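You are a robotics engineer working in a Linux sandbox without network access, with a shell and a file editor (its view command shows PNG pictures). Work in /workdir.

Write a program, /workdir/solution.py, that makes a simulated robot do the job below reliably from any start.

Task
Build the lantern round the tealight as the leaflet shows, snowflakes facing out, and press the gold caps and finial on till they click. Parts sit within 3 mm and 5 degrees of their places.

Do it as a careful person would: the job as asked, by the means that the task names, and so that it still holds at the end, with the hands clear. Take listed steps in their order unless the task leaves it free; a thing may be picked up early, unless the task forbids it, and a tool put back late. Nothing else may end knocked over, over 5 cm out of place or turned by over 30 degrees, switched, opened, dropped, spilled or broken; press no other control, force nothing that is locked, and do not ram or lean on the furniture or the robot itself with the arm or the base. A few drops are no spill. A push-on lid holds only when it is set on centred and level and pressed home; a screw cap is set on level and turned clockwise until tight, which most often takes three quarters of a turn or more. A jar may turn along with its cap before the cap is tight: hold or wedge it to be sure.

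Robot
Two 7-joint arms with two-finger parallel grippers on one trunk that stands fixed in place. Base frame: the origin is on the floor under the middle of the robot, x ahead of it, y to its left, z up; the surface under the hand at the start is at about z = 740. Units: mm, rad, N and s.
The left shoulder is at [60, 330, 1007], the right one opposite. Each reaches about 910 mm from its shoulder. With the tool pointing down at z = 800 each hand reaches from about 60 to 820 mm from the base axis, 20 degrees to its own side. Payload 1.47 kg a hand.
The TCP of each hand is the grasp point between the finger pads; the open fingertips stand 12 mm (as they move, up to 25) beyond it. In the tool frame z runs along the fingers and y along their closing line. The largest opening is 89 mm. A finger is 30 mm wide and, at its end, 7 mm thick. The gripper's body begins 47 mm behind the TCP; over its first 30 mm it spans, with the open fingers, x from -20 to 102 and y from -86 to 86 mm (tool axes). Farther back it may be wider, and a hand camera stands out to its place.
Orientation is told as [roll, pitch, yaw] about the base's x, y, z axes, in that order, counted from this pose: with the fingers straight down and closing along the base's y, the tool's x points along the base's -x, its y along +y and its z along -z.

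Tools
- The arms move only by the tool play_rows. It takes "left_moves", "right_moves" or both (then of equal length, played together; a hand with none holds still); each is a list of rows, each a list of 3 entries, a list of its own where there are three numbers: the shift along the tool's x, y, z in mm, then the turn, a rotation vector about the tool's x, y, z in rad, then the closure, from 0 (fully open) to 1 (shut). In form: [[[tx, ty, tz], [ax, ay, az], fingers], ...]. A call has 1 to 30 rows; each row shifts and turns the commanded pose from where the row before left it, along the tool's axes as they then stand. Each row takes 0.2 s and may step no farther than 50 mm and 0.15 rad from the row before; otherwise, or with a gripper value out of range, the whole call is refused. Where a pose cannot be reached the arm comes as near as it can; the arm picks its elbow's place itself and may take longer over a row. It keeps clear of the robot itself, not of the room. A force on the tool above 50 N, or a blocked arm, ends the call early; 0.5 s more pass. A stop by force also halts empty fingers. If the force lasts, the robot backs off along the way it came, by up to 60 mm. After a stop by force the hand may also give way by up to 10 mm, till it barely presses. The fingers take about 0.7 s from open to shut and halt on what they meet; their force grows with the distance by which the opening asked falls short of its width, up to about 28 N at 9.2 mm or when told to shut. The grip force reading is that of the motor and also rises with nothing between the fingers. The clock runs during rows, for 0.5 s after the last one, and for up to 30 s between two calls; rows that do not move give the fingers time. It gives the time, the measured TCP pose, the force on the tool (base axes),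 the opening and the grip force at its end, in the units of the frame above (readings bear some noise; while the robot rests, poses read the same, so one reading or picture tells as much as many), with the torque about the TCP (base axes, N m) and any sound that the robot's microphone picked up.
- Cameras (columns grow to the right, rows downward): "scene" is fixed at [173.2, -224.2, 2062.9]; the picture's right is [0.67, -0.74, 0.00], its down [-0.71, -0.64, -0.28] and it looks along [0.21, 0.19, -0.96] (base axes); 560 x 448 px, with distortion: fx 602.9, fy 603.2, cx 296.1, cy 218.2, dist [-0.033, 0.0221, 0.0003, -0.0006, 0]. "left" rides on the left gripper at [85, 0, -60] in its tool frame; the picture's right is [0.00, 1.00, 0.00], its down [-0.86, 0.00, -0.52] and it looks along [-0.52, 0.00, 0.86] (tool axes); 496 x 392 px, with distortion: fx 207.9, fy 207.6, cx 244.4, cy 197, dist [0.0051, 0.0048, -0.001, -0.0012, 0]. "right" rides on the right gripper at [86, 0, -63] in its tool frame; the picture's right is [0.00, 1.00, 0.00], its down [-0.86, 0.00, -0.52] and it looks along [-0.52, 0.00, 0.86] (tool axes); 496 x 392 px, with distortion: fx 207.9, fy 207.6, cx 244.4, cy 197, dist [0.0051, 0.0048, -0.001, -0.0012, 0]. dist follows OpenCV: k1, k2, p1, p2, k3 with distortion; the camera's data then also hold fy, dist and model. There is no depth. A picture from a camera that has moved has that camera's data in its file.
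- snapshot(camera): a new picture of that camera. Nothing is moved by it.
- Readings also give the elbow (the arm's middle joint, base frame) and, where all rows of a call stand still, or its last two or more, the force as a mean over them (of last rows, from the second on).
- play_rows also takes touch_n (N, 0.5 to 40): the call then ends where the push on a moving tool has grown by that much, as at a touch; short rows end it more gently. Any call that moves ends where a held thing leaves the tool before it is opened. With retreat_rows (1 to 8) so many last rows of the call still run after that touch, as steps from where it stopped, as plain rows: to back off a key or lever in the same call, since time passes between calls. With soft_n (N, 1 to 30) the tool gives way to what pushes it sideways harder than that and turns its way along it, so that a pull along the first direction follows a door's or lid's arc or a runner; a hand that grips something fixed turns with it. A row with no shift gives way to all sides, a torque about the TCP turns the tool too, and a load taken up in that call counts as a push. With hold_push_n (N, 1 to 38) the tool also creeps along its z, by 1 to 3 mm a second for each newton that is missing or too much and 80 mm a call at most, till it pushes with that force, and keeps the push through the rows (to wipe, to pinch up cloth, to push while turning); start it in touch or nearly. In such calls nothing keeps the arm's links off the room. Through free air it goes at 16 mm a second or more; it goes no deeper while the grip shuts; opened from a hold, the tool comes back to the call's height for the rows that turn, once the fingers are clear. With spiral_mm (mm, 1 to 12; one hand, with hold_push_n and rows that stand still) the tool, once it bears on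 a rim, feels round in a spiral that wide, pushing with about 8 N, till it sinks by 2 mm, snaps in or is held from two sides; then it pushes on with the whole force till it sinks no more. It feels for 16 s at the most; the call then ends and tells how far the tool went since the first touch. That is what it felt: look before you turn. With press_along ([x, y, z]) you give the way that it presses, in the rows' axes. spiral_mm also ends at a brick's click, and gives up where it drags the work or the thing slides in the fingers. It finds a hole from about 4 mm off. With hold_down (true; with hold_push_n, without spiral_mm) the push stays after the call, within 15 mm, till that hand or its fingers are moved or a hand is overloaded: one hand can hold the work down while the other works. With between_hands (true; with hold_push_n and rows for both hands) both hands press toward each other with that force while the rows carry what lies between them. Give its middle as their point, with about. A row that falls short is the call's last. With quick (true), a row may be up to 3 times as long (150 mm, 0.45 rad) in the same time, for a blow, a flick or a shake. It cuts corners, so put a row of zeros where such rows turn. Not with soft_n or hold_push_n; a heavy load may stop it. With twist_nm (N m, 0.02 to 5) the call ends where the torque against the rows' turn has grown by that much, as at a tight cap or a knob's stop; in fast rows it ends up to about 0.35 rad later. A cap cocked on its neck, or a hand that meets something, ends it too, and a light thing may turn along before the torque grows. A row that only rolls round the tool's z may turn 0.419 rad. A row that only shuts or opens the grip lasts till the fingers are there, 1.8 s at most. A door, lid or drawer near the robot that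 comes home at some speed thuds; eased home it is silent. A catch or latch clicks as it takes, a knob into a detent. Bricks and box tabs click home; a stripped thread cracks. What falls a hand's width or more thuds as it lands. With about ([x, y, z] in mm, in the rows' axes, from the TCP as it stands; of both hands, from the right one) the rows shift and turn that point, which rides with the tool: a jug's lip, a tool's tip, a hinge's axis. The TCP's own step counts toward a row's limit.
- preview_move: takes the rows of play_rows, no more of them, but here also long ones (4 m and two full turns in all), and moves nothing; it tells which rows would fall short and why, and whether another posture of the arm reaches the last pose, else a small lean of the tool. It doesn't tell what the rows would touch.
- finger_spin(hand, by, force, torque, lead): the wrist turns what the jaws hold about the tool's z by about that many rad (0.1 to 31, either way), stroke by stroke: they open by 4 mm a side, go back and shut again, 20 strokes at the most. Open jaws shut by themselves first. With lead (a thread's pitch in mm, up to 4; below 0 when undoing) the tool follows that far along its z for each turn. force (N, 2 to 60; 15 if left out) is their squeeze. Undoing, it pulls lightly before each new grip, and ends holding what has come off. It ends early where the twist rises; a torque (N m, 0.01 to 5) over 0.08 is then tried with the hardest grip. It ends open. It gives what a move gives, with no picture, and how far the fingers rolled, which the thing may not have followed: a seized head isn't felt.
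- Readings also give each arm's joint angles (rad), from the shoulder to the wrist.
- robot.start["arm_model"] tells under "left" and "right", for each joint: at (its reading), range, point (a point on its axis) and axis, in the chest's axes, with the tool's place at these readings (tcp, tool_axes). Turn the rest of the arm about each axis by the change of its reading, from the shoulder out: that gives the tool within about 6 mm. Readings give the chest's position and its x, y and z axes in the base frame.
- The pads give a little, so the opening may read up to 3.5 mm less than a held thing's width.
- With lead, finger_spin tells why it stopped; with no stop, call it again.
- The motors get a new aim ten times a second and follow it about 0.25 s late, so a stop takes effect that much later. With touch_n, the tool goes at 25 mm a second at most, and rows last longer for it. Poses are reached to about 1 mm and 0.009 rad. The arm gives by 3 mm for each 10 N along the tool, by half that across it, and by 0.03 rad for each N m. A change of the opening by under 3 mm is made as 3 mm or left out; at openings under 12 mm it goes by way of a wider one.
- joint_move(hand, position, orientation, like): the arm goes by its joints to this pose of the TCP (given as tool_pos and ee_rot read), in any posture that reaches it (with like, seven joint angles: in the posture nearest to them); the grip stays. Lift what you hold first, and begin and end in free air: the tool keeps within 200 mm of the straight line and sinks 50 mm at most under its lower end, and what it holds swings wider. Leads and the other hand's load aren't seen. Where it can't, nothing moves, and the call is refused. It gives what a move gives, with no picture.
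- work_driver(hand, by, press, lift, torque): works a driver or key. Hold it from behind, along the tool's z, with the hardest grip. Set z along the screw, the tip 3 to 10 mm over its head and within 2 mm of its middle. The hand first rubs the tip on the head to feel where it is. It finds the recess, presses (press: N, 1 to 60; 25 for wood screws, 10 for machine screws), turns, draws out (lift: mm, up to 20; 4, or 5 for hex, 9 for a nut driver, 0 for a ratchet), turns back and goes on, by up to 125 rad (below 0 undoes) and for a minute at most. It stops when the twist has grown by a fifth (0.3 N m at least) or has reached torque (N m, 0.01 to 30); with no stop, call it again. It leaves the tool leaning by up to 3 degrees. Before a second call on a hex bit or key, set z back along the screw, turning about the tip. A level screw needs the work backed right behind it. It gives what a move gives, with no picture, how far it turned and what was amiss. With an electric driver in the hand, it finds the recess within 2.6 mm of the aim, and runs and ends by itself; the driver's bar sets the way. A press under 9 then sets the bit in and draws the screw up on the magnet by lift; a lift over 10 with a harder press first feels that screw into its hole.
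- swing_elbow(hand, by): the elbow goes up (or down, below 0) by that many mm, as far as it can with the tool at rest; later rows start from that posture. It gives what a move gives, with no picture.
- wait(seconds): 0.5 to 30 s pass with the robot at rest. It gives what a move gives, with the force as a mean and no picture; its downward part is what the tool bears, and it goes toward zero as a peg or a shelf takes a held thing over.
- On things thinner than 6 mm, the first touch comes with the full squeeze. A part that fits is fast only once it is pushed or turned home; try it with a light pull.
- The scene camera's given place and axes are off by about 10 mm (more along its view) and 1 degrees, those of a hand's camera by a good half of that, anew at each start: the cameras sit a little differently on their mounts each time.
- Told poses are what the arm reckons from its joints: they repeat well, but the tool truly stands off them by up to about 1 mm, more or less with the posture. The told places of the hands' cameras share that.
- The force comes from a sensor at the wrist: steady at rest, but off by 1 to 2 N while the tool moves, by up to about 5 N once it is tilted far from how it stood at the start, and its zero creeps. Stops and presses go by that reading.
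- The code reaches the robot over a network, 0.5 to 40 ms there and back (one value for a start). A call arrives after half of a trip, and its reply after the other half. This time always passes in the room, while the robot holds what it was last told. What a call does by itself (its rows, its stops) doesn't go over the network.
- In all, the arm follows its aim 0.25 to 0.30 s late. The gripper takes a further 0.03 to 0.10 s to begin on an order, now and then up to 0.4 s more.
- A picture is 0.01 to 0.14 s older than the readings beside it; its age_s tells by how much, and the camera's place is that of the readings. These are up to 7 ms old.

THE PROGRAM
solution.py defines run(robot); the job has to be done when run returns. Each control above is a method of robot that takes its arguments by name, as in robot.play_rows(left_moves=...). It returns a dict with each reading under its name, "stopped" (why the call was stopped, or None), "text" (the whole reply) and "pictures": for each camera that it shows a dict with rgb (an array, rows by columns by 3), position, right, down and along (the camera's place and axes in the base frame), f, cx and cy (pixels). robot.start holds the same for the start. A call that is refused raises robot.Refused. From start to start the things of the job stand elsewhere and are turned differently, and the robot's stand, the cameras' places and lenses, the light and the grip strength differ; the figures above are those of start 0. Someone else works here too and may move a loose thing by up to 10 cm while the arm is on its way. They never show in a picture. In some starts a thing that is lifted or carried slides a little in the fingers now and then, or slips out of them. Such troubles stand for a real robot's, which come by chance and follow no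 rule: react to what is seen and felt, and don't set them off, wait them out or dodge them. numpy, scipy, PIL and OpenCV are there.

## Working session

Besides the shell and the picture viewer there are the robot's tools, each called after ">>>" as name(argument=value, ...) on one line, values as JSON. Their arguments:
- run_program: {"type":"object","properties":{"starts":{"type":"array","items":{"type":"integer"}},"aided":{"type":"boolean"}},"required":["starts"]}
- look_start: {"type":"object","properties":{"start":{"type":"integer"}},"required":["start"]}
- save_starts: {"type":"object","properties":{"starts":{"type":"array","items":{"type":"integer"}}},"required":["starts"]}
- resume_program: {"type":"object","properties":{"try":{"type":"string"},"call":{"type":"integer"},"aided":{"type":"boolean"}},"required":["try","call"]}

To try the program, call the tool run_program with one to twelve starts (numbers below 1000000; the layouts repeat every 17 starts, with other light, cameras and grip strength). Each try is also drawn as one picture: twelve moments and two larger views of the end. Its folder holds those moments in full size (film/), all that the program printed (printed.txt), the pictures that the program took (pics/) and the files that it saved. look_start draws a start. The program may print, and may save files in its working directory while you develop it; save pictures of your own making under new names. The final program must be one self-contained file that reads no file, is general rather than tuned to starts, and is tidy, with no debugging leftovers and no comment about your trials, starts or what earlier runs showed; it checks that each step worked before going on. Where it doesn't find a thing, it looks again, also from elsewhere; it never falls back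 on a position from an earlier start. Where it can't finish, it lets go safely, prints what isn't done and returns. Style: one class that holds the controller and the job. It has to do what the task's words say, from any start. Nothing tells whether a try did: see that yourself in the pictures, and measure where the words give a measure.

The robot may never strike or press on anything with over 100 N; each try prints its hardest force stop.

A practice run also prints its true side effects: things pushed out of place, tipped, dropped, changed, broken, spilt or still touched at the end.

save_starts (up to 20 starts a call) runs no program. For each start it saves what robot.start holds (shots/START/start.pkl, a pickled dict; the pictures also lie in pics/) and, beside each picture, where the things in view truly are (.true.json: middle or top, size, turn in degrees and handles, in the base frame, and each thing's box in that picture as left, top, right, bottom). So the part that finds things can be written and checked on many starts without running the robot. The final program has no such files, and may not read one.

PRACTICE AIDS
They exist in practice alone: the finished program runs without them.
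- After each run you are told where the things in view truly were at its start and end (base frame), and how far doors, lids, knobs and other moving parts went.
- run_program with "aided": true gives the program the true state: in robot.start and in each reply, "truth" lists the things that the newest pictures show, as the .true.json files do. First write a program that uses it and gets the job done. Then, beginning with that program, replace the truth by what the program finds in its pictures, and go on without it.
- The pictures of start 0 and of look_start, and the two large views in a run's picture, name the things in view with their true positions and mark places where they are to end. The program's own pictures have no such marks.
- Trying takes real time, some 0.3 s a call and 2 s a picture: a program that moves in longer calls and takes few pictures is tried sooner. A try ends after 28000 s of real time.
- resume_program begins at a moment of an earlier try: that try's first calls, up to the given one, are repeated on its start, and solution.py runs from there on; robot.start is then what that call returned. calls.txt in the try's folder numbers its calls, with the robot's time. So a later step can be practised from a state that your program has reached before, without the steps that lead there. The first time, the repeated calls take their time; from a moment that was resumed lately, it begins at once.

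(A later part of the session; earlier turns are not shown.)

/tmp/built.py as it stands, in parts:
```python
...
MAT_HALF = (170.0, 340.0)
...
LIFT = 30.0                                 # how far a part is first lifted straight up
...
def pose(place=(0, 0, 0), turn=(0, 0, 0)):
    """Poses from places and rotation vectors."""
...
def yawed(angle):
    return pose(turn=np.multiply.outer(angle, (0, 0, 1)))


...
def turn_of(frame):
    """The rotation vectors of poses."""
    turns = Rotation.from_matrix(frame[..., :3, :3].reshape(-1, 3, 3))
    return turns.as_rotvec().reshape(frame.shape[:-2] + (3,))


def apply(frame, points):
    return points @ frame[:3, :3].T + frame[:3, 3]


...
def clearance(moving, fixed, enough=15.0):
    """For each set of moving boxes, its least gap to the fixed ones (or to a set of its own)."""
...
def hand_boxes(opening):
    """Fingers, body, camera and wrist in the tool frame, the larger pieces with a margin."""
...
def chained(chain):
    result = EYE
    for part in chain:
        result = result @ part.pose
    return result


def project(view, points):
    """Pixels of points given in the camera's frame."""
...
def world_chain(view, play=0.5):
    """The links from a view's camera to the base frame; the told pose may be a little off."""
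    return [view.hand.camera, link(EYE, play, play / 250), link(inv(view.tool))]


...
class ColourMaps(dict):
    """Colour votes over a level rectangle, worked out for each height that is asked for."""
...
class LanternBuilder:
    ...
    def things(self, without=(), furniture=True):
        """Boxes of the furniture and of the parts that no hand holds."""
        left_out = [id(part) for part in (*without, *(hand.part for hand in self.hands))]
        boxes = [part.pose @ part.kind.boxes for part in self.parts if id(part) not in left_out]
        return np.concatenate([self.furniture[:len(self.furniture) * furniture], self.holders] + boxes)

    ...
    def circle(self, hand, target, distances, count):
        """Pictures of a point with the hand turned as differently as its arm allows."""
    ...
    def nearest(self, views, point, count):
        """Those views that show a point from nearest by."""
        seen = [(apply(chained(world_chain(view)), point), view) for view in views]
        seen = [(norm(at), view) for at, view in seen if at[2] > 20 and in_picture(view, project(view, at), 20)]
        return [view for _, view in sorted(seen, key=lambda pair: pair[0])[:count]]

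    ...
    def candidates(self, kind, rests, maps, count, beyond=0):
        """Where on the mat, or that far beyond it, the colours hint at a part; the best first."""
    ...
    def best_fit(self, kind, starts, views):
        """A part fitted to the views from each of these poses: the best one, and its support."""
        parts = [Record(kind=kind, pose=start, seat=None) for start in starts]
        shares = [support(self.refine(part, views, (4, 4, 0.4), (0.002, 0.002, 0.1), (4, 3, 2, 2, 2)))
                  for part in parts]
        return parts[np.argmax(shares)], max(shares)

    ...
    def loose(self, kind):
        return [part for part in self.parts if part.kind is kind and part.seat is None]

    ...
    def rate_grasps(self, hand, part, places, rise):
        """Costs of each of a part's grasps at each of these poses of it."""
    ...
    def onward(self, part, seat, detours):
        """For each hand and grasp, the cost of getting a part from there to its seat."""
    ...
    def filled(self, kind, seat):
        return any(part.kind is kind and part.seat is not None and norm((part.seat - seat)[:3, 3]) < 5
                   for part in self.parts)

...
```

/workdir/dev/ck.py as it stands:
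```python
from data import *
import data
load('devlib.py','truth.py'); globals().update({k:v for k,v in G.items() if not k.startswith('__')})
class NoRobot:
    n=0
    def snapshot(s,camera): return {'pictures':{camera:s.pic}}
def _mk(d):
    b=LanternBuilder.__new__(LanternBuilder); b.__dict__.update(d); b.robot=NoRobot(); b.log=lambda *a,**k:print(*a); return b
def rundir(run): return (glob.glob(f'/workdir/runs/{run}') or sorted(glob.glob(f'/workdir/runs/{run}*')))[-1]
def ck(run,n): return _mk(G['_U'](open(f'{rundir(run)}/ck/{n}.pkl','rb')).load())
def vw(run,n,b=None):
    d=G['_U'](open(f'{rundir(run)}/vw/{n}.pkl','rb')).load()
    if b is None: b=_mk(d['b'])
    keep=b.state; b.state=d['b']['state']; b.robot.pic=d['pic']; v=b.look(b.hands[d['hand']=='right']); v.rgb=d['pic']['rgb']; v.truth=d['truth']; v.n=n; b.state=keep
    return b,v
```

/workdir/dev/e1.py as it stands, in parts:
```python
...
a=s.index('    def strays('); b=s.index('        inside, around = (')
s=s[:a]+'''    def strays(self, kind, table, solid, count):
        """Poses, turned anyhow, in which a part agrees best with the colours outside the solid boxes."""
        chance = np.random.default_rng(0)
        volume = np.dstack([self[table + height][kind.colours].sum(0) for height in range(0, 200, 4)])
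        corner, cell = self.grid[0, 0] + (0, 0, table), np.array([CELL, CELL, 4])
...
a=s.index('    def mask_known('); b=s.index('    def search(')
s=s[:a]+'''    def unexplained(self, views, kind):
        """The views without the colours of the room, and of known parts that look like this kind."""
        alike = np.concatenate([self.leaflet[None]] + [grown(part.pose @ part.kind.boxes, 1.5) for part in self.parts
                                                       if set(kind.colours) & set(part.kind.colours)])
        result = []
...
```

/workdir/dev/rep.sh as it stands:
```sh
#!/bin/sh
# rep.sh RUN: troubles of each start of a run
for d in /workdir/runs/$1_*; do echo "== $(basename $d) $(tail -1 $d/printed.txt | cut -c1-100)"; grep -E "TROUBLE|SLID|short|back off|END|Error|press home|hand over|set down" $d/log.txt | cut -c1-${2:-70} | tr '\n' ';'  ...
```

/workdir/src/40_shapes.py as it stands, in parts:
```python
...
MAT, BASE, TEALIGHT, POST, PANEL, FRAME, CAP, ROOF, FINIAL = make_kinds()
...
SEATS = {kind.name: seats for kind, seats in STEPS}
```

>>> run_program(starts=[25,26,19,23,30,33])

```text
start 25: the program ran to its end; ended at 1001 s after 532 calls; force stops 0; side effects: none; picture: runs/024_start25/film.png
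truly, at the start (base frame, mm): battery tealight middle [632.0, 70.0, 765.0], turned -64.0 degrees; grooved post middle [455.0, 230.0, 798.0], turned -90.0 degrees; snowflake panel middle [589.0, 205.0, 798.0], turned -90.0 degrees; grooved post middle [455.0, 175.0, 798.0], turned -90.0 degrees; snowflake panel middle [589.0, 90.0, 798.0], turned -90.0 degrees; grooved post middle [455.0, 120.0, 798.0], turned -90.0 degrees; snowflake panel middle [679.0, 205.0, 798.0], turned -90.0 degrees; grooved post middle [455.0, 65.0, 798.0], turned -90.0 degrees; snowflake panel middle [679.0, 90.0, 798.0], turned -90.0 degrees; crown frame middle [654.0, -247.0, 759.0], turned 91.0 degrees; lantern roof middle [655.0, -360.0, 774.0], turned -90.0 degrees; corner cap middle [750.0, -89.0, 748.0], turned -88.0 degrees; corner cap middle [410.0, -98.0, 756.0], turned 127.0 degrees; corner cap middle [751.0, -299.0, 748.0], turned -2.0 degrees; corner cap middle [445.0, -355.0, 756.0], turned -90.0 degrees; pointed finial middle [732.0, -50.0, 758.0], turned 23.0 degrees
truly, at the end (base frame, mm): grooved post middle [528.0, -116.0, 815.0], turned -93.0 degrees; snowflake panel middle [577.0, -26.0, 815.0], turned 178.0 degrees; grooved post middle [623.0, -29.0, 815.0], turned -93.0 degrees; snowflake panel middle [530.0, -70.0, 815.0], turned -92.0 degrees; grooved post middle [532.0, -25.0, 815.0], turned -92.0 degrees; snowflake panel middle [574.0, -119.0, 815.0], turned -3.0 degrees; crown frame middle [576.0, -72.0, 868.0], turned 178.0 degrees; lantern roof middle [577.0, -72.0, 891.0], turned -2.0 degrees; corner cap middle [532.0, -25.0, 879.0], turned -107.0 degrees; corner cap middle [623.0, -29.0, 879.0], turned 153.0 degrees; corner cap middle [528.0, -117.0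, 879.0], turned -32.0 degrees; corner cap middle [619.0, -121.0, 879.0], turned -60.0 degrees; pointed finial middle [577.0, -72.0, 925.0], turned 13.0 degrees
The lantern is built.

start 26: the program ran to its end; ended at 607 s after 304 calls; force stops 0; side effects: none; picture: runs/024_start26/film.png
truly, at the start (base frame, mm): battery tealight middle [649.0, 32.0, 765.0], turned -152.0 degrees; grooved post middle [555.0, 180.0, 798.0], turned -90.0 degrees; snowflake panel middle [689.0, 155.0, 798.0], turned -90.0 degrees; grooved post middle [555.0, 125.0, 798.0], turned -90.0 degrees; snowflake panel middle [689.0, 40.0, 798.0], turned -90.0 degrees; grooved post middle [555.0, 70.0, 798.0], turned -90.0 degrees; snowflake panel middle [779.0, 155.0, 798.0], turned -90.0 degrees; grooved post middle [555.0, 15.0, 798.0], turned -90.0 degrees; snowflake panel middle [779.0, 40.0, 798.0], turned -90.0 degrees; crown frame middle [755.0, -280.0, 759.0], turned -90.0 degrees; lantern roof middle [755.0, -410.0, 774.0], turned -90.0 degrees; corner cap middle [519.0, -301.0, 756.0], turned 90.0 degrees; corner cap middle [509.0, -402.0, 756.0], turned 173.0 degrees; corner cap middle [810.0, -134.0, 756.0], turned 85.0 degrees; corner cap middle [545.0, -405.0, 756.0], turned -90.0 degrees; pointed finial middle [644.0, -264.0, 758.0], turned 54.0 degrees
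truly, at the end (base frame, mm): battery tealight middle [676.0, -123.0, 782.0], turned -154.0 degrees; grooved post middle [627.0, -166.0, 815.0], turned -3.0 degrees; snowflake panel middle [678.0, -77.0, 815.0], turned 177.0 degrees; grooved post middle [719.0, -171.0, 815.0], turned -93.0 degrees; snowflake panel middle [721.0, -125.0, 815.0], turned 87.0 degrees; grooved post middle [723.0, -79.0, 815.0], turned 177.0 degrees; snowflake panel middle [733.0, -45.0, 786.0], turned 33.0 degrees; grooved post middle [632.0, -75.0, 815.0], turned -94.0 degrees; snowflake panel middle [779.0, 40.0, 798.0], turned -90.0 degrees; crown frame middle [755.0, -280.0, 759.0], turned -90.0 degrees; lantern roof middle [755.0, -410.0, 774.0], turned -90.0 degrees; corner cap middle [519.0, -301.0, 756.0], turned 90.0 degrees; corner cap middle [509.0, -402.0, 756.0], turned 173.0 degrees; corner cap middle [810.0, -134.0, 756.0], turned 85.0 degrees; corner cap middle [545.0, -405.0, 756.0], turned -90.0 degrees; pointed finial middle [647.0, -266.0, 758.0], turned -34.0 degrees
Not finished: no panel can be taken hold of. Not in place: panel, panel, crown frame, cap, cap, cap, cap, roof, finial.

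start 19: the program ran to its end; ended at 1556 s after 809 calls; force stops 0; side effects: none; picture: runs/024_start19/film.png
truly, at the start (base frame, mm): battery tealight middle [489.0, 15.0, 765.0], turned 104.0 degrees; grooved post middle [405.0, 180.0, 798.0], turned -90.0 degrees; snowflake panel middle [539.0, 155.0, 798.0], turned -90.0 degrees; grooved post middle [405.0, 125.0, 798.0], turned -90.0 degrees; snowflake panel middle [539.0, 40.0, 798.0], turned -90.0 degrees; grooved post middle [405.0, 70.0, 798.0], turned -90.0 degrees; snowflake panel middle [629.0, 155.0, 798.0], turned -90.0 degrees; grooved post middle [405.0, 15.0, 798.0], turned -90.0 degrees; snowflake panel middle [629.0, 40.0, 798.0], turned -90.0 degrees; crown frame middle [605.0, -280.0, 759.0], turned -90.0 degrees; lantern roof middle [605.0, -410.0, 774.0], turned -90.0 degrees; corner cap middle [334.0, 51.0, 748.0], turned -92.0 degrees; corner cap middle [461.0, -342.0, 756.0], turned 28.0 degrees; corner cap middle [355.0, -448.0, 756.0], turned -59.0 degrees; corner cap middle [395.0, -405.0, 756.0], turned -90.0 degrees; pointed finial middle [721.0, -345.0, 749.0], turned 26.0 degrees
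truly, at the end (base frame, mm): snowflake panel middle [558.0, -71.0, 815.0], turned -180.0 degrees; grooved post middle [604.0, -71.0, 815.0], turned -93.0 degrees; grooved post middle [513.0, -164.0, 815.0], turned -90.0 degrees; snowflake panel middle [513.0, -117.0, 815.0], turned -90.0 degrees; grooved post middle [512.0, -72.0, 815.0], turned -88.0 degrees; crown frame middle [559.0, -117.0, 868.0], turned -90.0 degrees; lantern roof middle [559.0, -116.0, 891.0], turned -90.0 degrees; corner cap middle [513.0, -72.0, 879.0], turned -44.0 degrees; corner cap middle [605.0, -163.0, 879.0], turned -22.0 degrees; corner cap middle [513.0, -164.0, 879.0], turned -24.0 degrees; corner cap middle [605.0, -71.0, 879.0], turned -32.0 degrees; pointed finial middle [476.0, 11.0, 757.0], turned 48.0 degrees
Not finished: the finial cannot be brought to its place. Not in place: finial.

start 23: the program ran to its end; ended at 917 s after 488 calls; force stops 0; side effects: none; picture: runs/024_start23/film.png
truly, at the start (base frame, mm): battery tealight middle [443.0, -52.0, 765.0], turned 88.0 degrees; grooved post middle [455.0, 230.0, 798.0], turned -90.0 degrees; snowflake panel middle [589.0, 205.0, 798.0], turned -90.0 degrees; grooved post middle [455.0, 175.0, 798.0], turned -90.0 degrees; snowflake panel middle [589.0, 90.0, 798.0], turned -90.0 degrees; grooved post middle [455.0, 120.0, 798.0], turned -90.0 degrees; snowflake panel middle [679.0, 205.0, 798.0], turned -90.0 degrees; grooved post middle [455.0, 65.0, 798.0], turned -90.0 degrees; snowflake panel middle [679.0, 90.0, 798.0], turned -90.0 degrees; crown frame middle [684.0, -214.0, 758.0], turned -13.0 degrees; lantern roof middle [655.0, -360.0, 774.0], turned -90.0 degrees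; corner cap middle [385.0, -299.0, 748.0], turned 78.0 degrees; corner cap middle [720.0, -396.0, 756.0], turned -106.0 degrees; corner cap middle [513.0, -333.0, 756.0], turned -20.0 degrees; corner cap middle [445.0, -355.0, 756.0], turned -90.0 degrees; pointed finial middle [410.0, -98.0, 758.0], turned 110.0 degrees
truly, at the end (base frame, mm): grooved post middle [564.0, -115.0, 815.0], turned -88.0 degrees; grooved post middle [655.0, -23.0, 815.0], turned -89.0 degrees; grooved post middle [564.0, -24.0, 815.0], turned -91.0 degrees; snowflake panel middle [564.0, -70.0, 815.0], turned -90.0 degrees; snowflake panel middle [610.0, -24.0, 815.0], turned -180.0 degrees; crown frame middle [610.0, -70.0, 868.0], turned 1.0 degrees; lantern roof middle [610.0, -69.0, 891.0], turned 1.0 degrees; corner cap middle [564.0, -23.0, 879.0], turned -76.0 degrees; corner cap middle [656.0, -115.0, 879.0], turned -88.0 degrees; corner cap middle [656.0, -23.0, 879.0], turned 14.0 degrees; corner cap middle [564.0, -115.0, 879.0], turned -67.0 degrees; pointed finial middle [610.0, -69.0, 925.0], turned 97.0 degrees
The lantern is built.

start 30: the program ran to its end; ended at 905 s after 482 calls; force stops 0; side effects: none; picture: runs/024_start30/film.png
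truly, at the start (base frame, mm): battery tealight middle [493.0, -51.0, 765.0], turned -176.0 degrees; grooved post middle [505.0, 180.0, 798.0], turned -90.0 degrees; snowflake panel middle [639.0, 155.0, 798.0], turned -90.0 degrees; grooved post middle [505.0, 125.0, 798.0], turned -90.0 degrees; snowflake panel middle [639.0, 40.0, 798.0], turned -90.0 degrees; grooved post middle [505.0, 70.0, 798.0], turned -90.0 degrees; snowflake panel middle [729.0, 155.0, 798.0], turned -90.0 degrees; grooved post middle [505.0, 15.0, 798.0], turned -90.0 degrees; snowflake panel middle [729.0, 40.0, 798.0], turned -90.0 degrees; crown frame middle [705.0, -280.0, 759.0], turned -90.0 degrees; lantern roof middle [705.0, -410.0, 774.0], turned -90.0 degrees; corner cap middle [465.0, -452.0, 756.0], turned -151.0 degrees; corner cap middle [505.0, -357.0, 756.0], turned 46.0 degrees; corner cap middle [614.0, -339.0, 756.0], turned 11.0 degrees; corner cap middle [495.0, -405.0, 756.0], turned -90.0 degrees; pointed finial middle [463.0, -296.0, 758.0], turned -178.0 degrees
truly, at the end (base frame, mm): snowflake panel middle [662.0, -165.0, 815.0], turned 1.0 degrees; grooved post middle [708.0, -165.0, 815.0], turned -91.0 degrees; grooved post middle [616.0, -166.0, 815.0], turned -89.0 degrees; grooved post middle [616.0, -75.0, 815.0], turned -90.0 degrees; snowflake panel middle [617.0, -120.0, 815.0], turned -90.0 degrees; crown frame middle [662.0, -120.0, 868.0], turned -89.0 degrees; lantern roof middle [663.0, -120.0, 891.0], turned -89.0 degrees; corner cap middle [707.0, -73.0, 879.0], turned -11.0 degrees; corner cap middle [616.0, -166.0, 879.0], turned 61.0 degrees; corner cap middle [708.0, -165.0, 879.0], turned 18.0 degrees; corner cap middle [615.0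, -74.0, 879.0], turned -52.0 degrees; pointed finial middle [663.0, -120.0, 925.0], turned -149.0 degrees
The lantern is built.

start 33: the program ran to its end; ended at 489 s after 241 calls; force stops 0; side effects: none; picture: runs/024_start33/film.png
truly, at the start (base frame, mm): battery tealight middle [512.0, 81.0, 765.0], turned 149.0 degrees; grooved post middle [505.0, 330.0, 798.0], turned -90.0 degrees; snowflake panel middle [639.0, 305.0, 798.0], turned -90.0 degrees; grooved post middle [505.0, 275.0, 798.0], turned -90.0 degrees; snowflake panel middle [639.0, 190.0, 798.0], turned -90.0 degrees; grooved post middle [505.0, 220.0, 798.0], turned -90.0 degrees; snowflake panel middle [729.0, 305.0, 798.0], turned -90.0 degrees; grooved post middle [505.0, 165.0, 798.0], turned -90.0 degrees; snowflake panel middle [729.0, 190.0, 798.0], turned -90.0 degrees; crown frame middle [705.0, -130.0, 759.0], turned -90.0 degrees; lantern roof middle [705.0, -260.0, 774.0], turned -90.0 degrees; corner cap middle [559.0, -139.0, 756.0], turned 175.0 degrees; corner cap middle [639.0, -293.0, 756.0], turned -180.0 degrees; corner cap middle [786.0, -182.0, 756.0], turned -87.0 degrees; corner cap middle [495.0, -255.0, 756.0], turned -90.0 degrees; pointed finial middle [466.0, 17.0, 758.0], turned -16.0 degrees
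truly, at the end (base frame, mm): battery tealight middle [660.0, 31.0, 782.0], turned 104.0 degrees; grooved post middle [706.0, 76.0, 815.0], turned 180.0 degrees; snowflake panel middle [639.0, 305.0, 798.0], turned -90.0 degrees; grooved post middle [705.0, -16.0, 815.0], turned -180.0 degrees; snowflake panel middle [706.0, 30.0, 815.0], turned 89.0 degrees; grooved post middle [614.0, -16.0, 815.0], turned -90.0 degrees; snowflake panel middle [729.0, 305.0, 798.0], turned -90.0 degrees; grooved post middle [614.0, 77.0, 815.0], turned -90.0 degrees; snowflake panel middle [660.0, 76.0, 815.0], turned 179.0 degrees; crown frame middle [705.0, -130.0, 759.0], turned -90.0 degrees; lantern roof middle [705.0, -260.0, 774.0], turned -90.0 degrees; corner cap middle [559.0, -139.0, 756.0], turned 175.0 degrees; corner cap middle [786.0, -182.0, 756.0], turned -87.0 degrees; corner cap middle [495.0, -255.0, 756.0], turned -90.0 degrees; pointed finial middle [467.0, 19.0, 758.0], turned 73.0 degrees
Not finished: no panel can be taken hold of. Not in place: panel, panel, crown frame, cap, cap, cap, cap, roof, finial.
```

```bash
cd /workdir; dev/rep.sh 024 62
```

```text
== 024_start19 Not finished: the finial cannot be brought to its place. Not in place: finial.
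393 press home right 0.41 [ 0. -0. -1.];424 press home right 0.39 [ 0. -0. -1.];457 press home left 0.67 [-0. -0. -1.];513 set down [469.9  19.7 758.2] [ 0.5 -0.9  0. ] -0.02;542 set down [469.9  19.7 760.7] [ 0.5 -0.8 -0.3] -0.88;573 set down [469.9  19.7 760.7] [ 0.5 -0.8 -0.3] -0.89;604 set down [469.9  19.7 760.7] [ 0.5 -0.8 -0.3] -0.88;637 set down [469.9  19.7 760.7] [ 0.5 -0.8 -0.3] -0.37;668 set down [469.9  19.7 760.7] [ 0.5 -0.8 -0.3] -1.54;698 set down [469.9  19.7 760.7] [ 0.5 -0.8 -0.3] -0.81;729 set down [469.9  19.7 760.7] [ 0.5 -0.8 -0.3] -0.87;759 set down [469.9  19.7 760.7] [ 0.5 -0.8 -0.3] -0.44;790 set down [469.9  19.7 760.7] [ 0.5 -0.8 -0.3] -0.82;809 END t1556 real2102;
== 024_start23 The lantern is built.
327 press home right 0.47 [-0.  0. -1.];357 press home right 0.44 [-0. -0. -1.];409 press home left 0.80 [ 0. -0. -1.];469 press home right 0.40 [ 0. -0. -1.];488 END t917 real1365;
== 024_start25 The lantern is built.
244 measure 2 0.61 0.86 SLID grip [ 0.3 21.1] -1;354 press home left 0.41 [-0. -0. -1.];415 press home right 0.37 [ 0. -0. -1.];437 ! the roof slipped out of the fingers;482 set down [ 440.4 -229.9  757.6] [ 0.9 -0.5  0. ] 0.97;518 press home right 0.37 [ 0.  0. -1.];532 END t1001 real1506;
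== 024_start26 Not finished: no panel can be taken hold of. Not in place: panel, panel, crown frame, cap, cap, cap,
220 hand over right 14.15 [ 338.1  106.9 1035.6] [ 0.8 -0.5  0;225 measure 2 0.66 0.77 SLID grip [-5.4  1.8] -5;233 hand over left 0.99 [ 457.9  120.4 1020.4] [ 0.4 -0.8  0.4;238 measure 2 0.57 0.80 SLID grip [-8.3 -0.1] -7;294 ! the panel slipped out of the fingers;303 ! no panel can be taken hold of;303 ! no panel can be taken hold of;303 ! no panel can be taken hold of;304 END t607 real775;
== 024_start30 The lantern is built.
330 press home right 4.28 [ 0.1  0.1 -1. ];355 press home right 0.50 [-0.  0. -1.];371 ! the cap was not where it had been seen;403 press home right 0.48 [-0. -0. -1.];461 press home right 0.40 [ 0. -0. -1.];482 END t905 real1316;
== 024_start33 Not finished: no panel can be taken hold of. Not in place: panel, panel, crown frame, cap, cap, cap,
179 measure 1 0.66 0.90 SLID grip [ 0.1 10.7] -3;183 measure 2 0.80 0.89 SLID grip [ 0.4 10.3] -4;239 ! no panel can be taken hold of;239 ! no panel can be taken hold of;239 ! no panel can be taken hold of;241 END t489 real651;
```

```bash
cd /workdir/dev; grep -E "choice|CK panel|found panel" ../runs/024_start33/log.txt | cut -c1-100 | tail -9; cat > d5.py <<'E'
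from ck import *
b=ck('024_start33',239); print(b.base.pose[:3,3],turn_of(b.base.pose))
for p in b.loose(PANEL):
    print(p.pose[:3,3],turn_of(p.pose))
    for h in b.hands:
        c=b.rate_grasps(h,p,p.pose@PANEL.symmetry,LIFT); print(h.name,np.isfinite(c).sum())
for s in SEATS['panel']:
    if not b.filled(PANEL,s):
        print((b.base.pose@s)[:3,3],[np.isfinite(x).sum() for x in b.onward(p,s,False)],[np.isfinite(x).sum() for x in b.onward(p,s,True)])
        g=b.base.pose@s; fixed=b.things([p]); T=g@PANEL.tools
        print(clearance(T[:,None]@hand_boxes(16),fixed,8).max(),clearance(T[:,None]@hand_boxes(5),fixed,8).max())
print(b.furniture[:,:3,3], b.clutter)
E
python d5.py
```

```text
92 choice tealight right 1.68 [511.6  81.6 747.9] z [ 0. -0. -1.] 
118 choice post left 1.01 [505.7 329.8 748.4] z [ 0.   0.3 -1. ] 
137 choice post left 1.29 [505.7 274.9 748.5] z [ 0.   0.3 -1. ] 
154 choice post left 0.38 [505.5 165.1 748.5] z [ 0.  0. -1.] 
170 choice post left 0.31 [506.2 220.1 748.5] z [ 0. -0. -1.] 
198 choice panel left 2.06 [639.7 190.  747.9] z [ 0.   0.4 -0.9] 
220 == CK panel t426 real566
220 choice panel left 0.71 [730.2 190.  747.9] z [-0. -0. -1.] 
239 == CK panel t469 real625
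[659.8  29.3 748.5] [ 0. -0. -0.]
[729.6 303.9 748.2] [-0.  -0.   1.6]
left 0
right 0
[734.2 319.7 747.5] [-0.  -0.   1.6]
left 0
right 0
[613.7  29.6 764.5] [np.int64(26), np.int64(20)] [np.int64(116), np.int64(116)]
8.0 8.0
[659.5 -16.7 764.5] [np.int64(14), np.int64(16)] [np.int64(116), np.int64(116)]
8.0 8.0
[[ 725.     0.   710.5]
 [  59.8  330.   756.9]
 [  60.  -330.   756.9]
 [ 955.   177.8  851.5]
 [ 787.5  516.2  770.5]
 [ 620.2   29.7  744.3]] [array([[ 66.3, -12.7,  84.4, 955. ],
       [  3.3, 254.7,   4.2, 177.8],
       [-38. ,   0. , 147.5, 851.5],
       [  0. ,   0. ,   0. ,   1. ]]), array([[117.5,   0. ,   0. , 787.5],
       [  0. , 131.2,   0. , 516.2],
       [  0. ,   0. ,  40. , 770.5],
       [  0. ,   0. ,   0. ,   1. ]])]
```

```bash
cd /workdir/dev; grep -E "found|green" ../runs/024_start33/log.txt | cut -c1-100 | tail -9; cat > d5.py <<'E'
from ck import *
run='024_start33'
fs=sorted(int(f.split('/')[-1][:-4]) for f in glob.glob(rundir(run)+'/vw/*.pkl'))
b=ck(run,92); V=[vw(run,f,b)[1] for f in fs if f<=50]; b.parts=[p for p in b.parts if p.kind is not PANEL]; b.holders=b.holders[:0]
maps=ColourMaps(V,b.mat.pose[:2,3],np.add(MAT_HALF,130))
for s,sc in b.candidates(PANEL,PANEL.rests,maps,12,0):
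    views=b.nearest(V,apply(s[0],PANEL.middle),10); p,sh=b.best_fit(PANEL,s,views); print(s[0][:3,3],turn_of(s)[:,2],sc,len(views),p.pose[:3,3],round(sh,2))
ims=[]
for v in V[4:8]:
    im=v.rgb.copy()
    for x,y in ((639,305),(729,305),(639,190),(729,190)):
        P=apply(pose((x,y,748))@yawed(np.pi/2),PANEL.shape.points)
        for u in project(v,apply(chained(world_chain(v)),P)).round().astype(int): cv2.circle(im,tuple(u.tolist()),0,(255,0,0),-1)
    ims.append(im)
cv2.imwrite('/workdir/pics/a.png',np.vstack([np.hstack(ims[:2]),np.hstack(ims[2:])])[...,::-1])
E
python d5.py
```

```text
50 found post [505.7 329.8 748.4] 1.18 0.72 0.72
50 found panel [730.2 190.  747.9] 1.59 0.62 0.62
50 found panel [729.6 303.9 748.2] 1.54 0.72 0.72
50 found panel [639.7 190.  747.9] 1.54 0.73 0.73
50 found panel [734.2 319.7 747.5] 1.34 0.60 0.60
50 green 8.15
50 green 5.04
50 green 2.74
59 green 0.74
[732.7 187.2 748.3] [1.4 1.6 1.2] 0.96291566 10 [730.2 190.  747.9] 0.62
[732.7 302.2 748.3] [1.4 1.6 1.2] 0.8225569 9 [729.6 303.9 748.2] 0.72
[640.2 189.7 748.3] [1.6 1.4 1.7] 0.8110107 10 [639.7 190.  747.9] 0.73
[735.2 209.7 748.3] [1.4 1.6 1.2] 0.75265014 10 [733.6 205.8 747.5] 0.48
[735.2 324.7 748.3] [1.4 1.2 1.6] 0.7439858 9 [734.2 319.7 747.5] 0.6
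[725.2 154.7 748.3] [1.2 1.4 1. ] 0.72833496 10 [725.  153.3 748.1] 0.36
[740.2 232.2 748.3] [1.4 1.2 1.6] 0.68239135 10 [741.1 235.5 748.3] 0.46
[737.7 347.2 748.3] [1.6 1.4 1.7] 0.6323931 8 [735.1 345.9 747.9] 0.5
[640.2 302.2 748.3] [1.6 1.4 1.2] 0.6063594 10 [639.1 303.9 748.2] 0.71
[725.2 269.7 748.3] [1.2 1.4 1. ] 0.5968079 10 [725.3 269.1 748.3] 0.45
[642.7 214.7 748.3] [1.4 1.6 1.2] 0.58470553 10 [640.2 214.6 748. ] 0.49
[755.2 362.2 748.3] [0.9 1.  0.7] 0.55450636 8 [753.7 361.2 748.2] 0.46
```

View /workdir/pics/a.png

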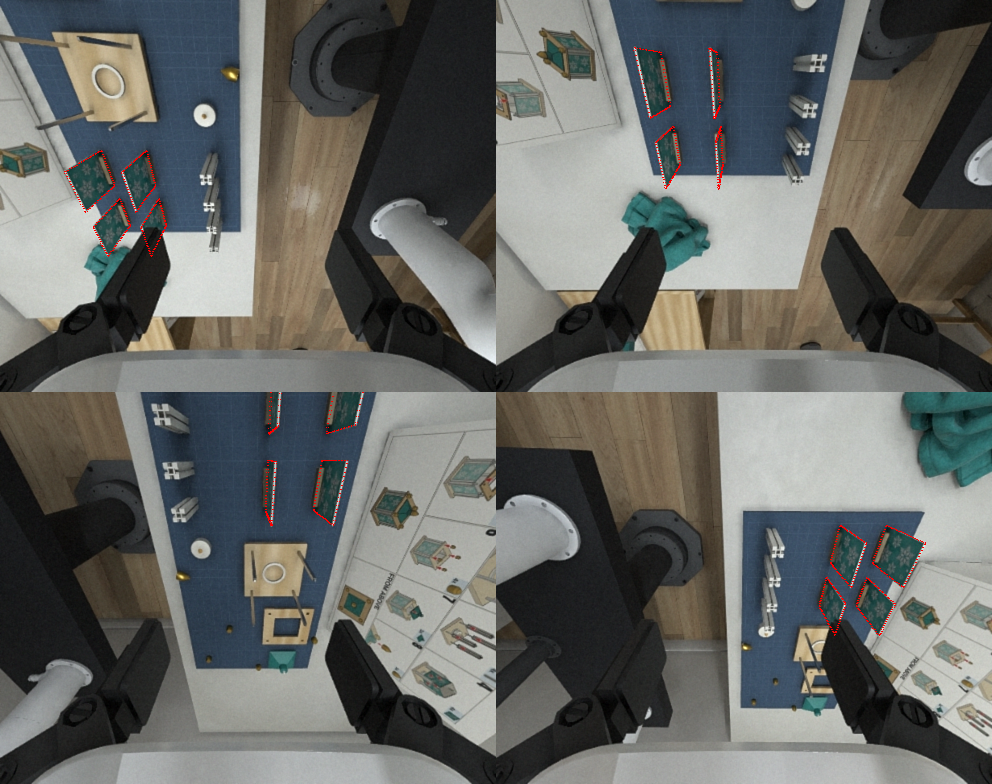

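```bash
cd /workdir; ls; ls dev src; wc -l src/*
```

```text
bak
dev
mont.py
pics
runs
shots
solution.py
src
start0
tab.py
dev:
base.py
cal0.pkl
cals.pkl
ck.py
ck283.pkl
collect.py
crop.py
d1.py
d2.py
d3.py
d4.py
d5.py
data.py
devlib.py
e1.py
ed.py
full.py
gold.py
kin.py
meas.py
mk.sh
mock.py
ov.py
phys.py
plan.py
rep.sh
resume.txt
servo.py
stress.py
t.py
t1.py
t10.py
t14.py
t2.py
t3.py
t4.py
t5.py
t6.py
t7.py
t8.py
t9.py
truth.py
view.py
vis.py

src:
00_head.py
10_geometry.py
30_arm.py
40_shapes.py
50_vision.py
60_control.py
70_seeing.py
75_finding.py
80_planning.py
85_skills.py
99_run.py
    36 src/00_head.py
   140 src/10_geometry.py
    98 src/30_arm.py
   190 src/40_shapes.py
   273 src/50_vision.py
   235 src/60_control.py
    75 src/70_seeing.py
   284 src/75_finding.py
   128 src/80_planning.py
   447 src/85_skills.py
     3 src/99_run.py
  1909 total
```

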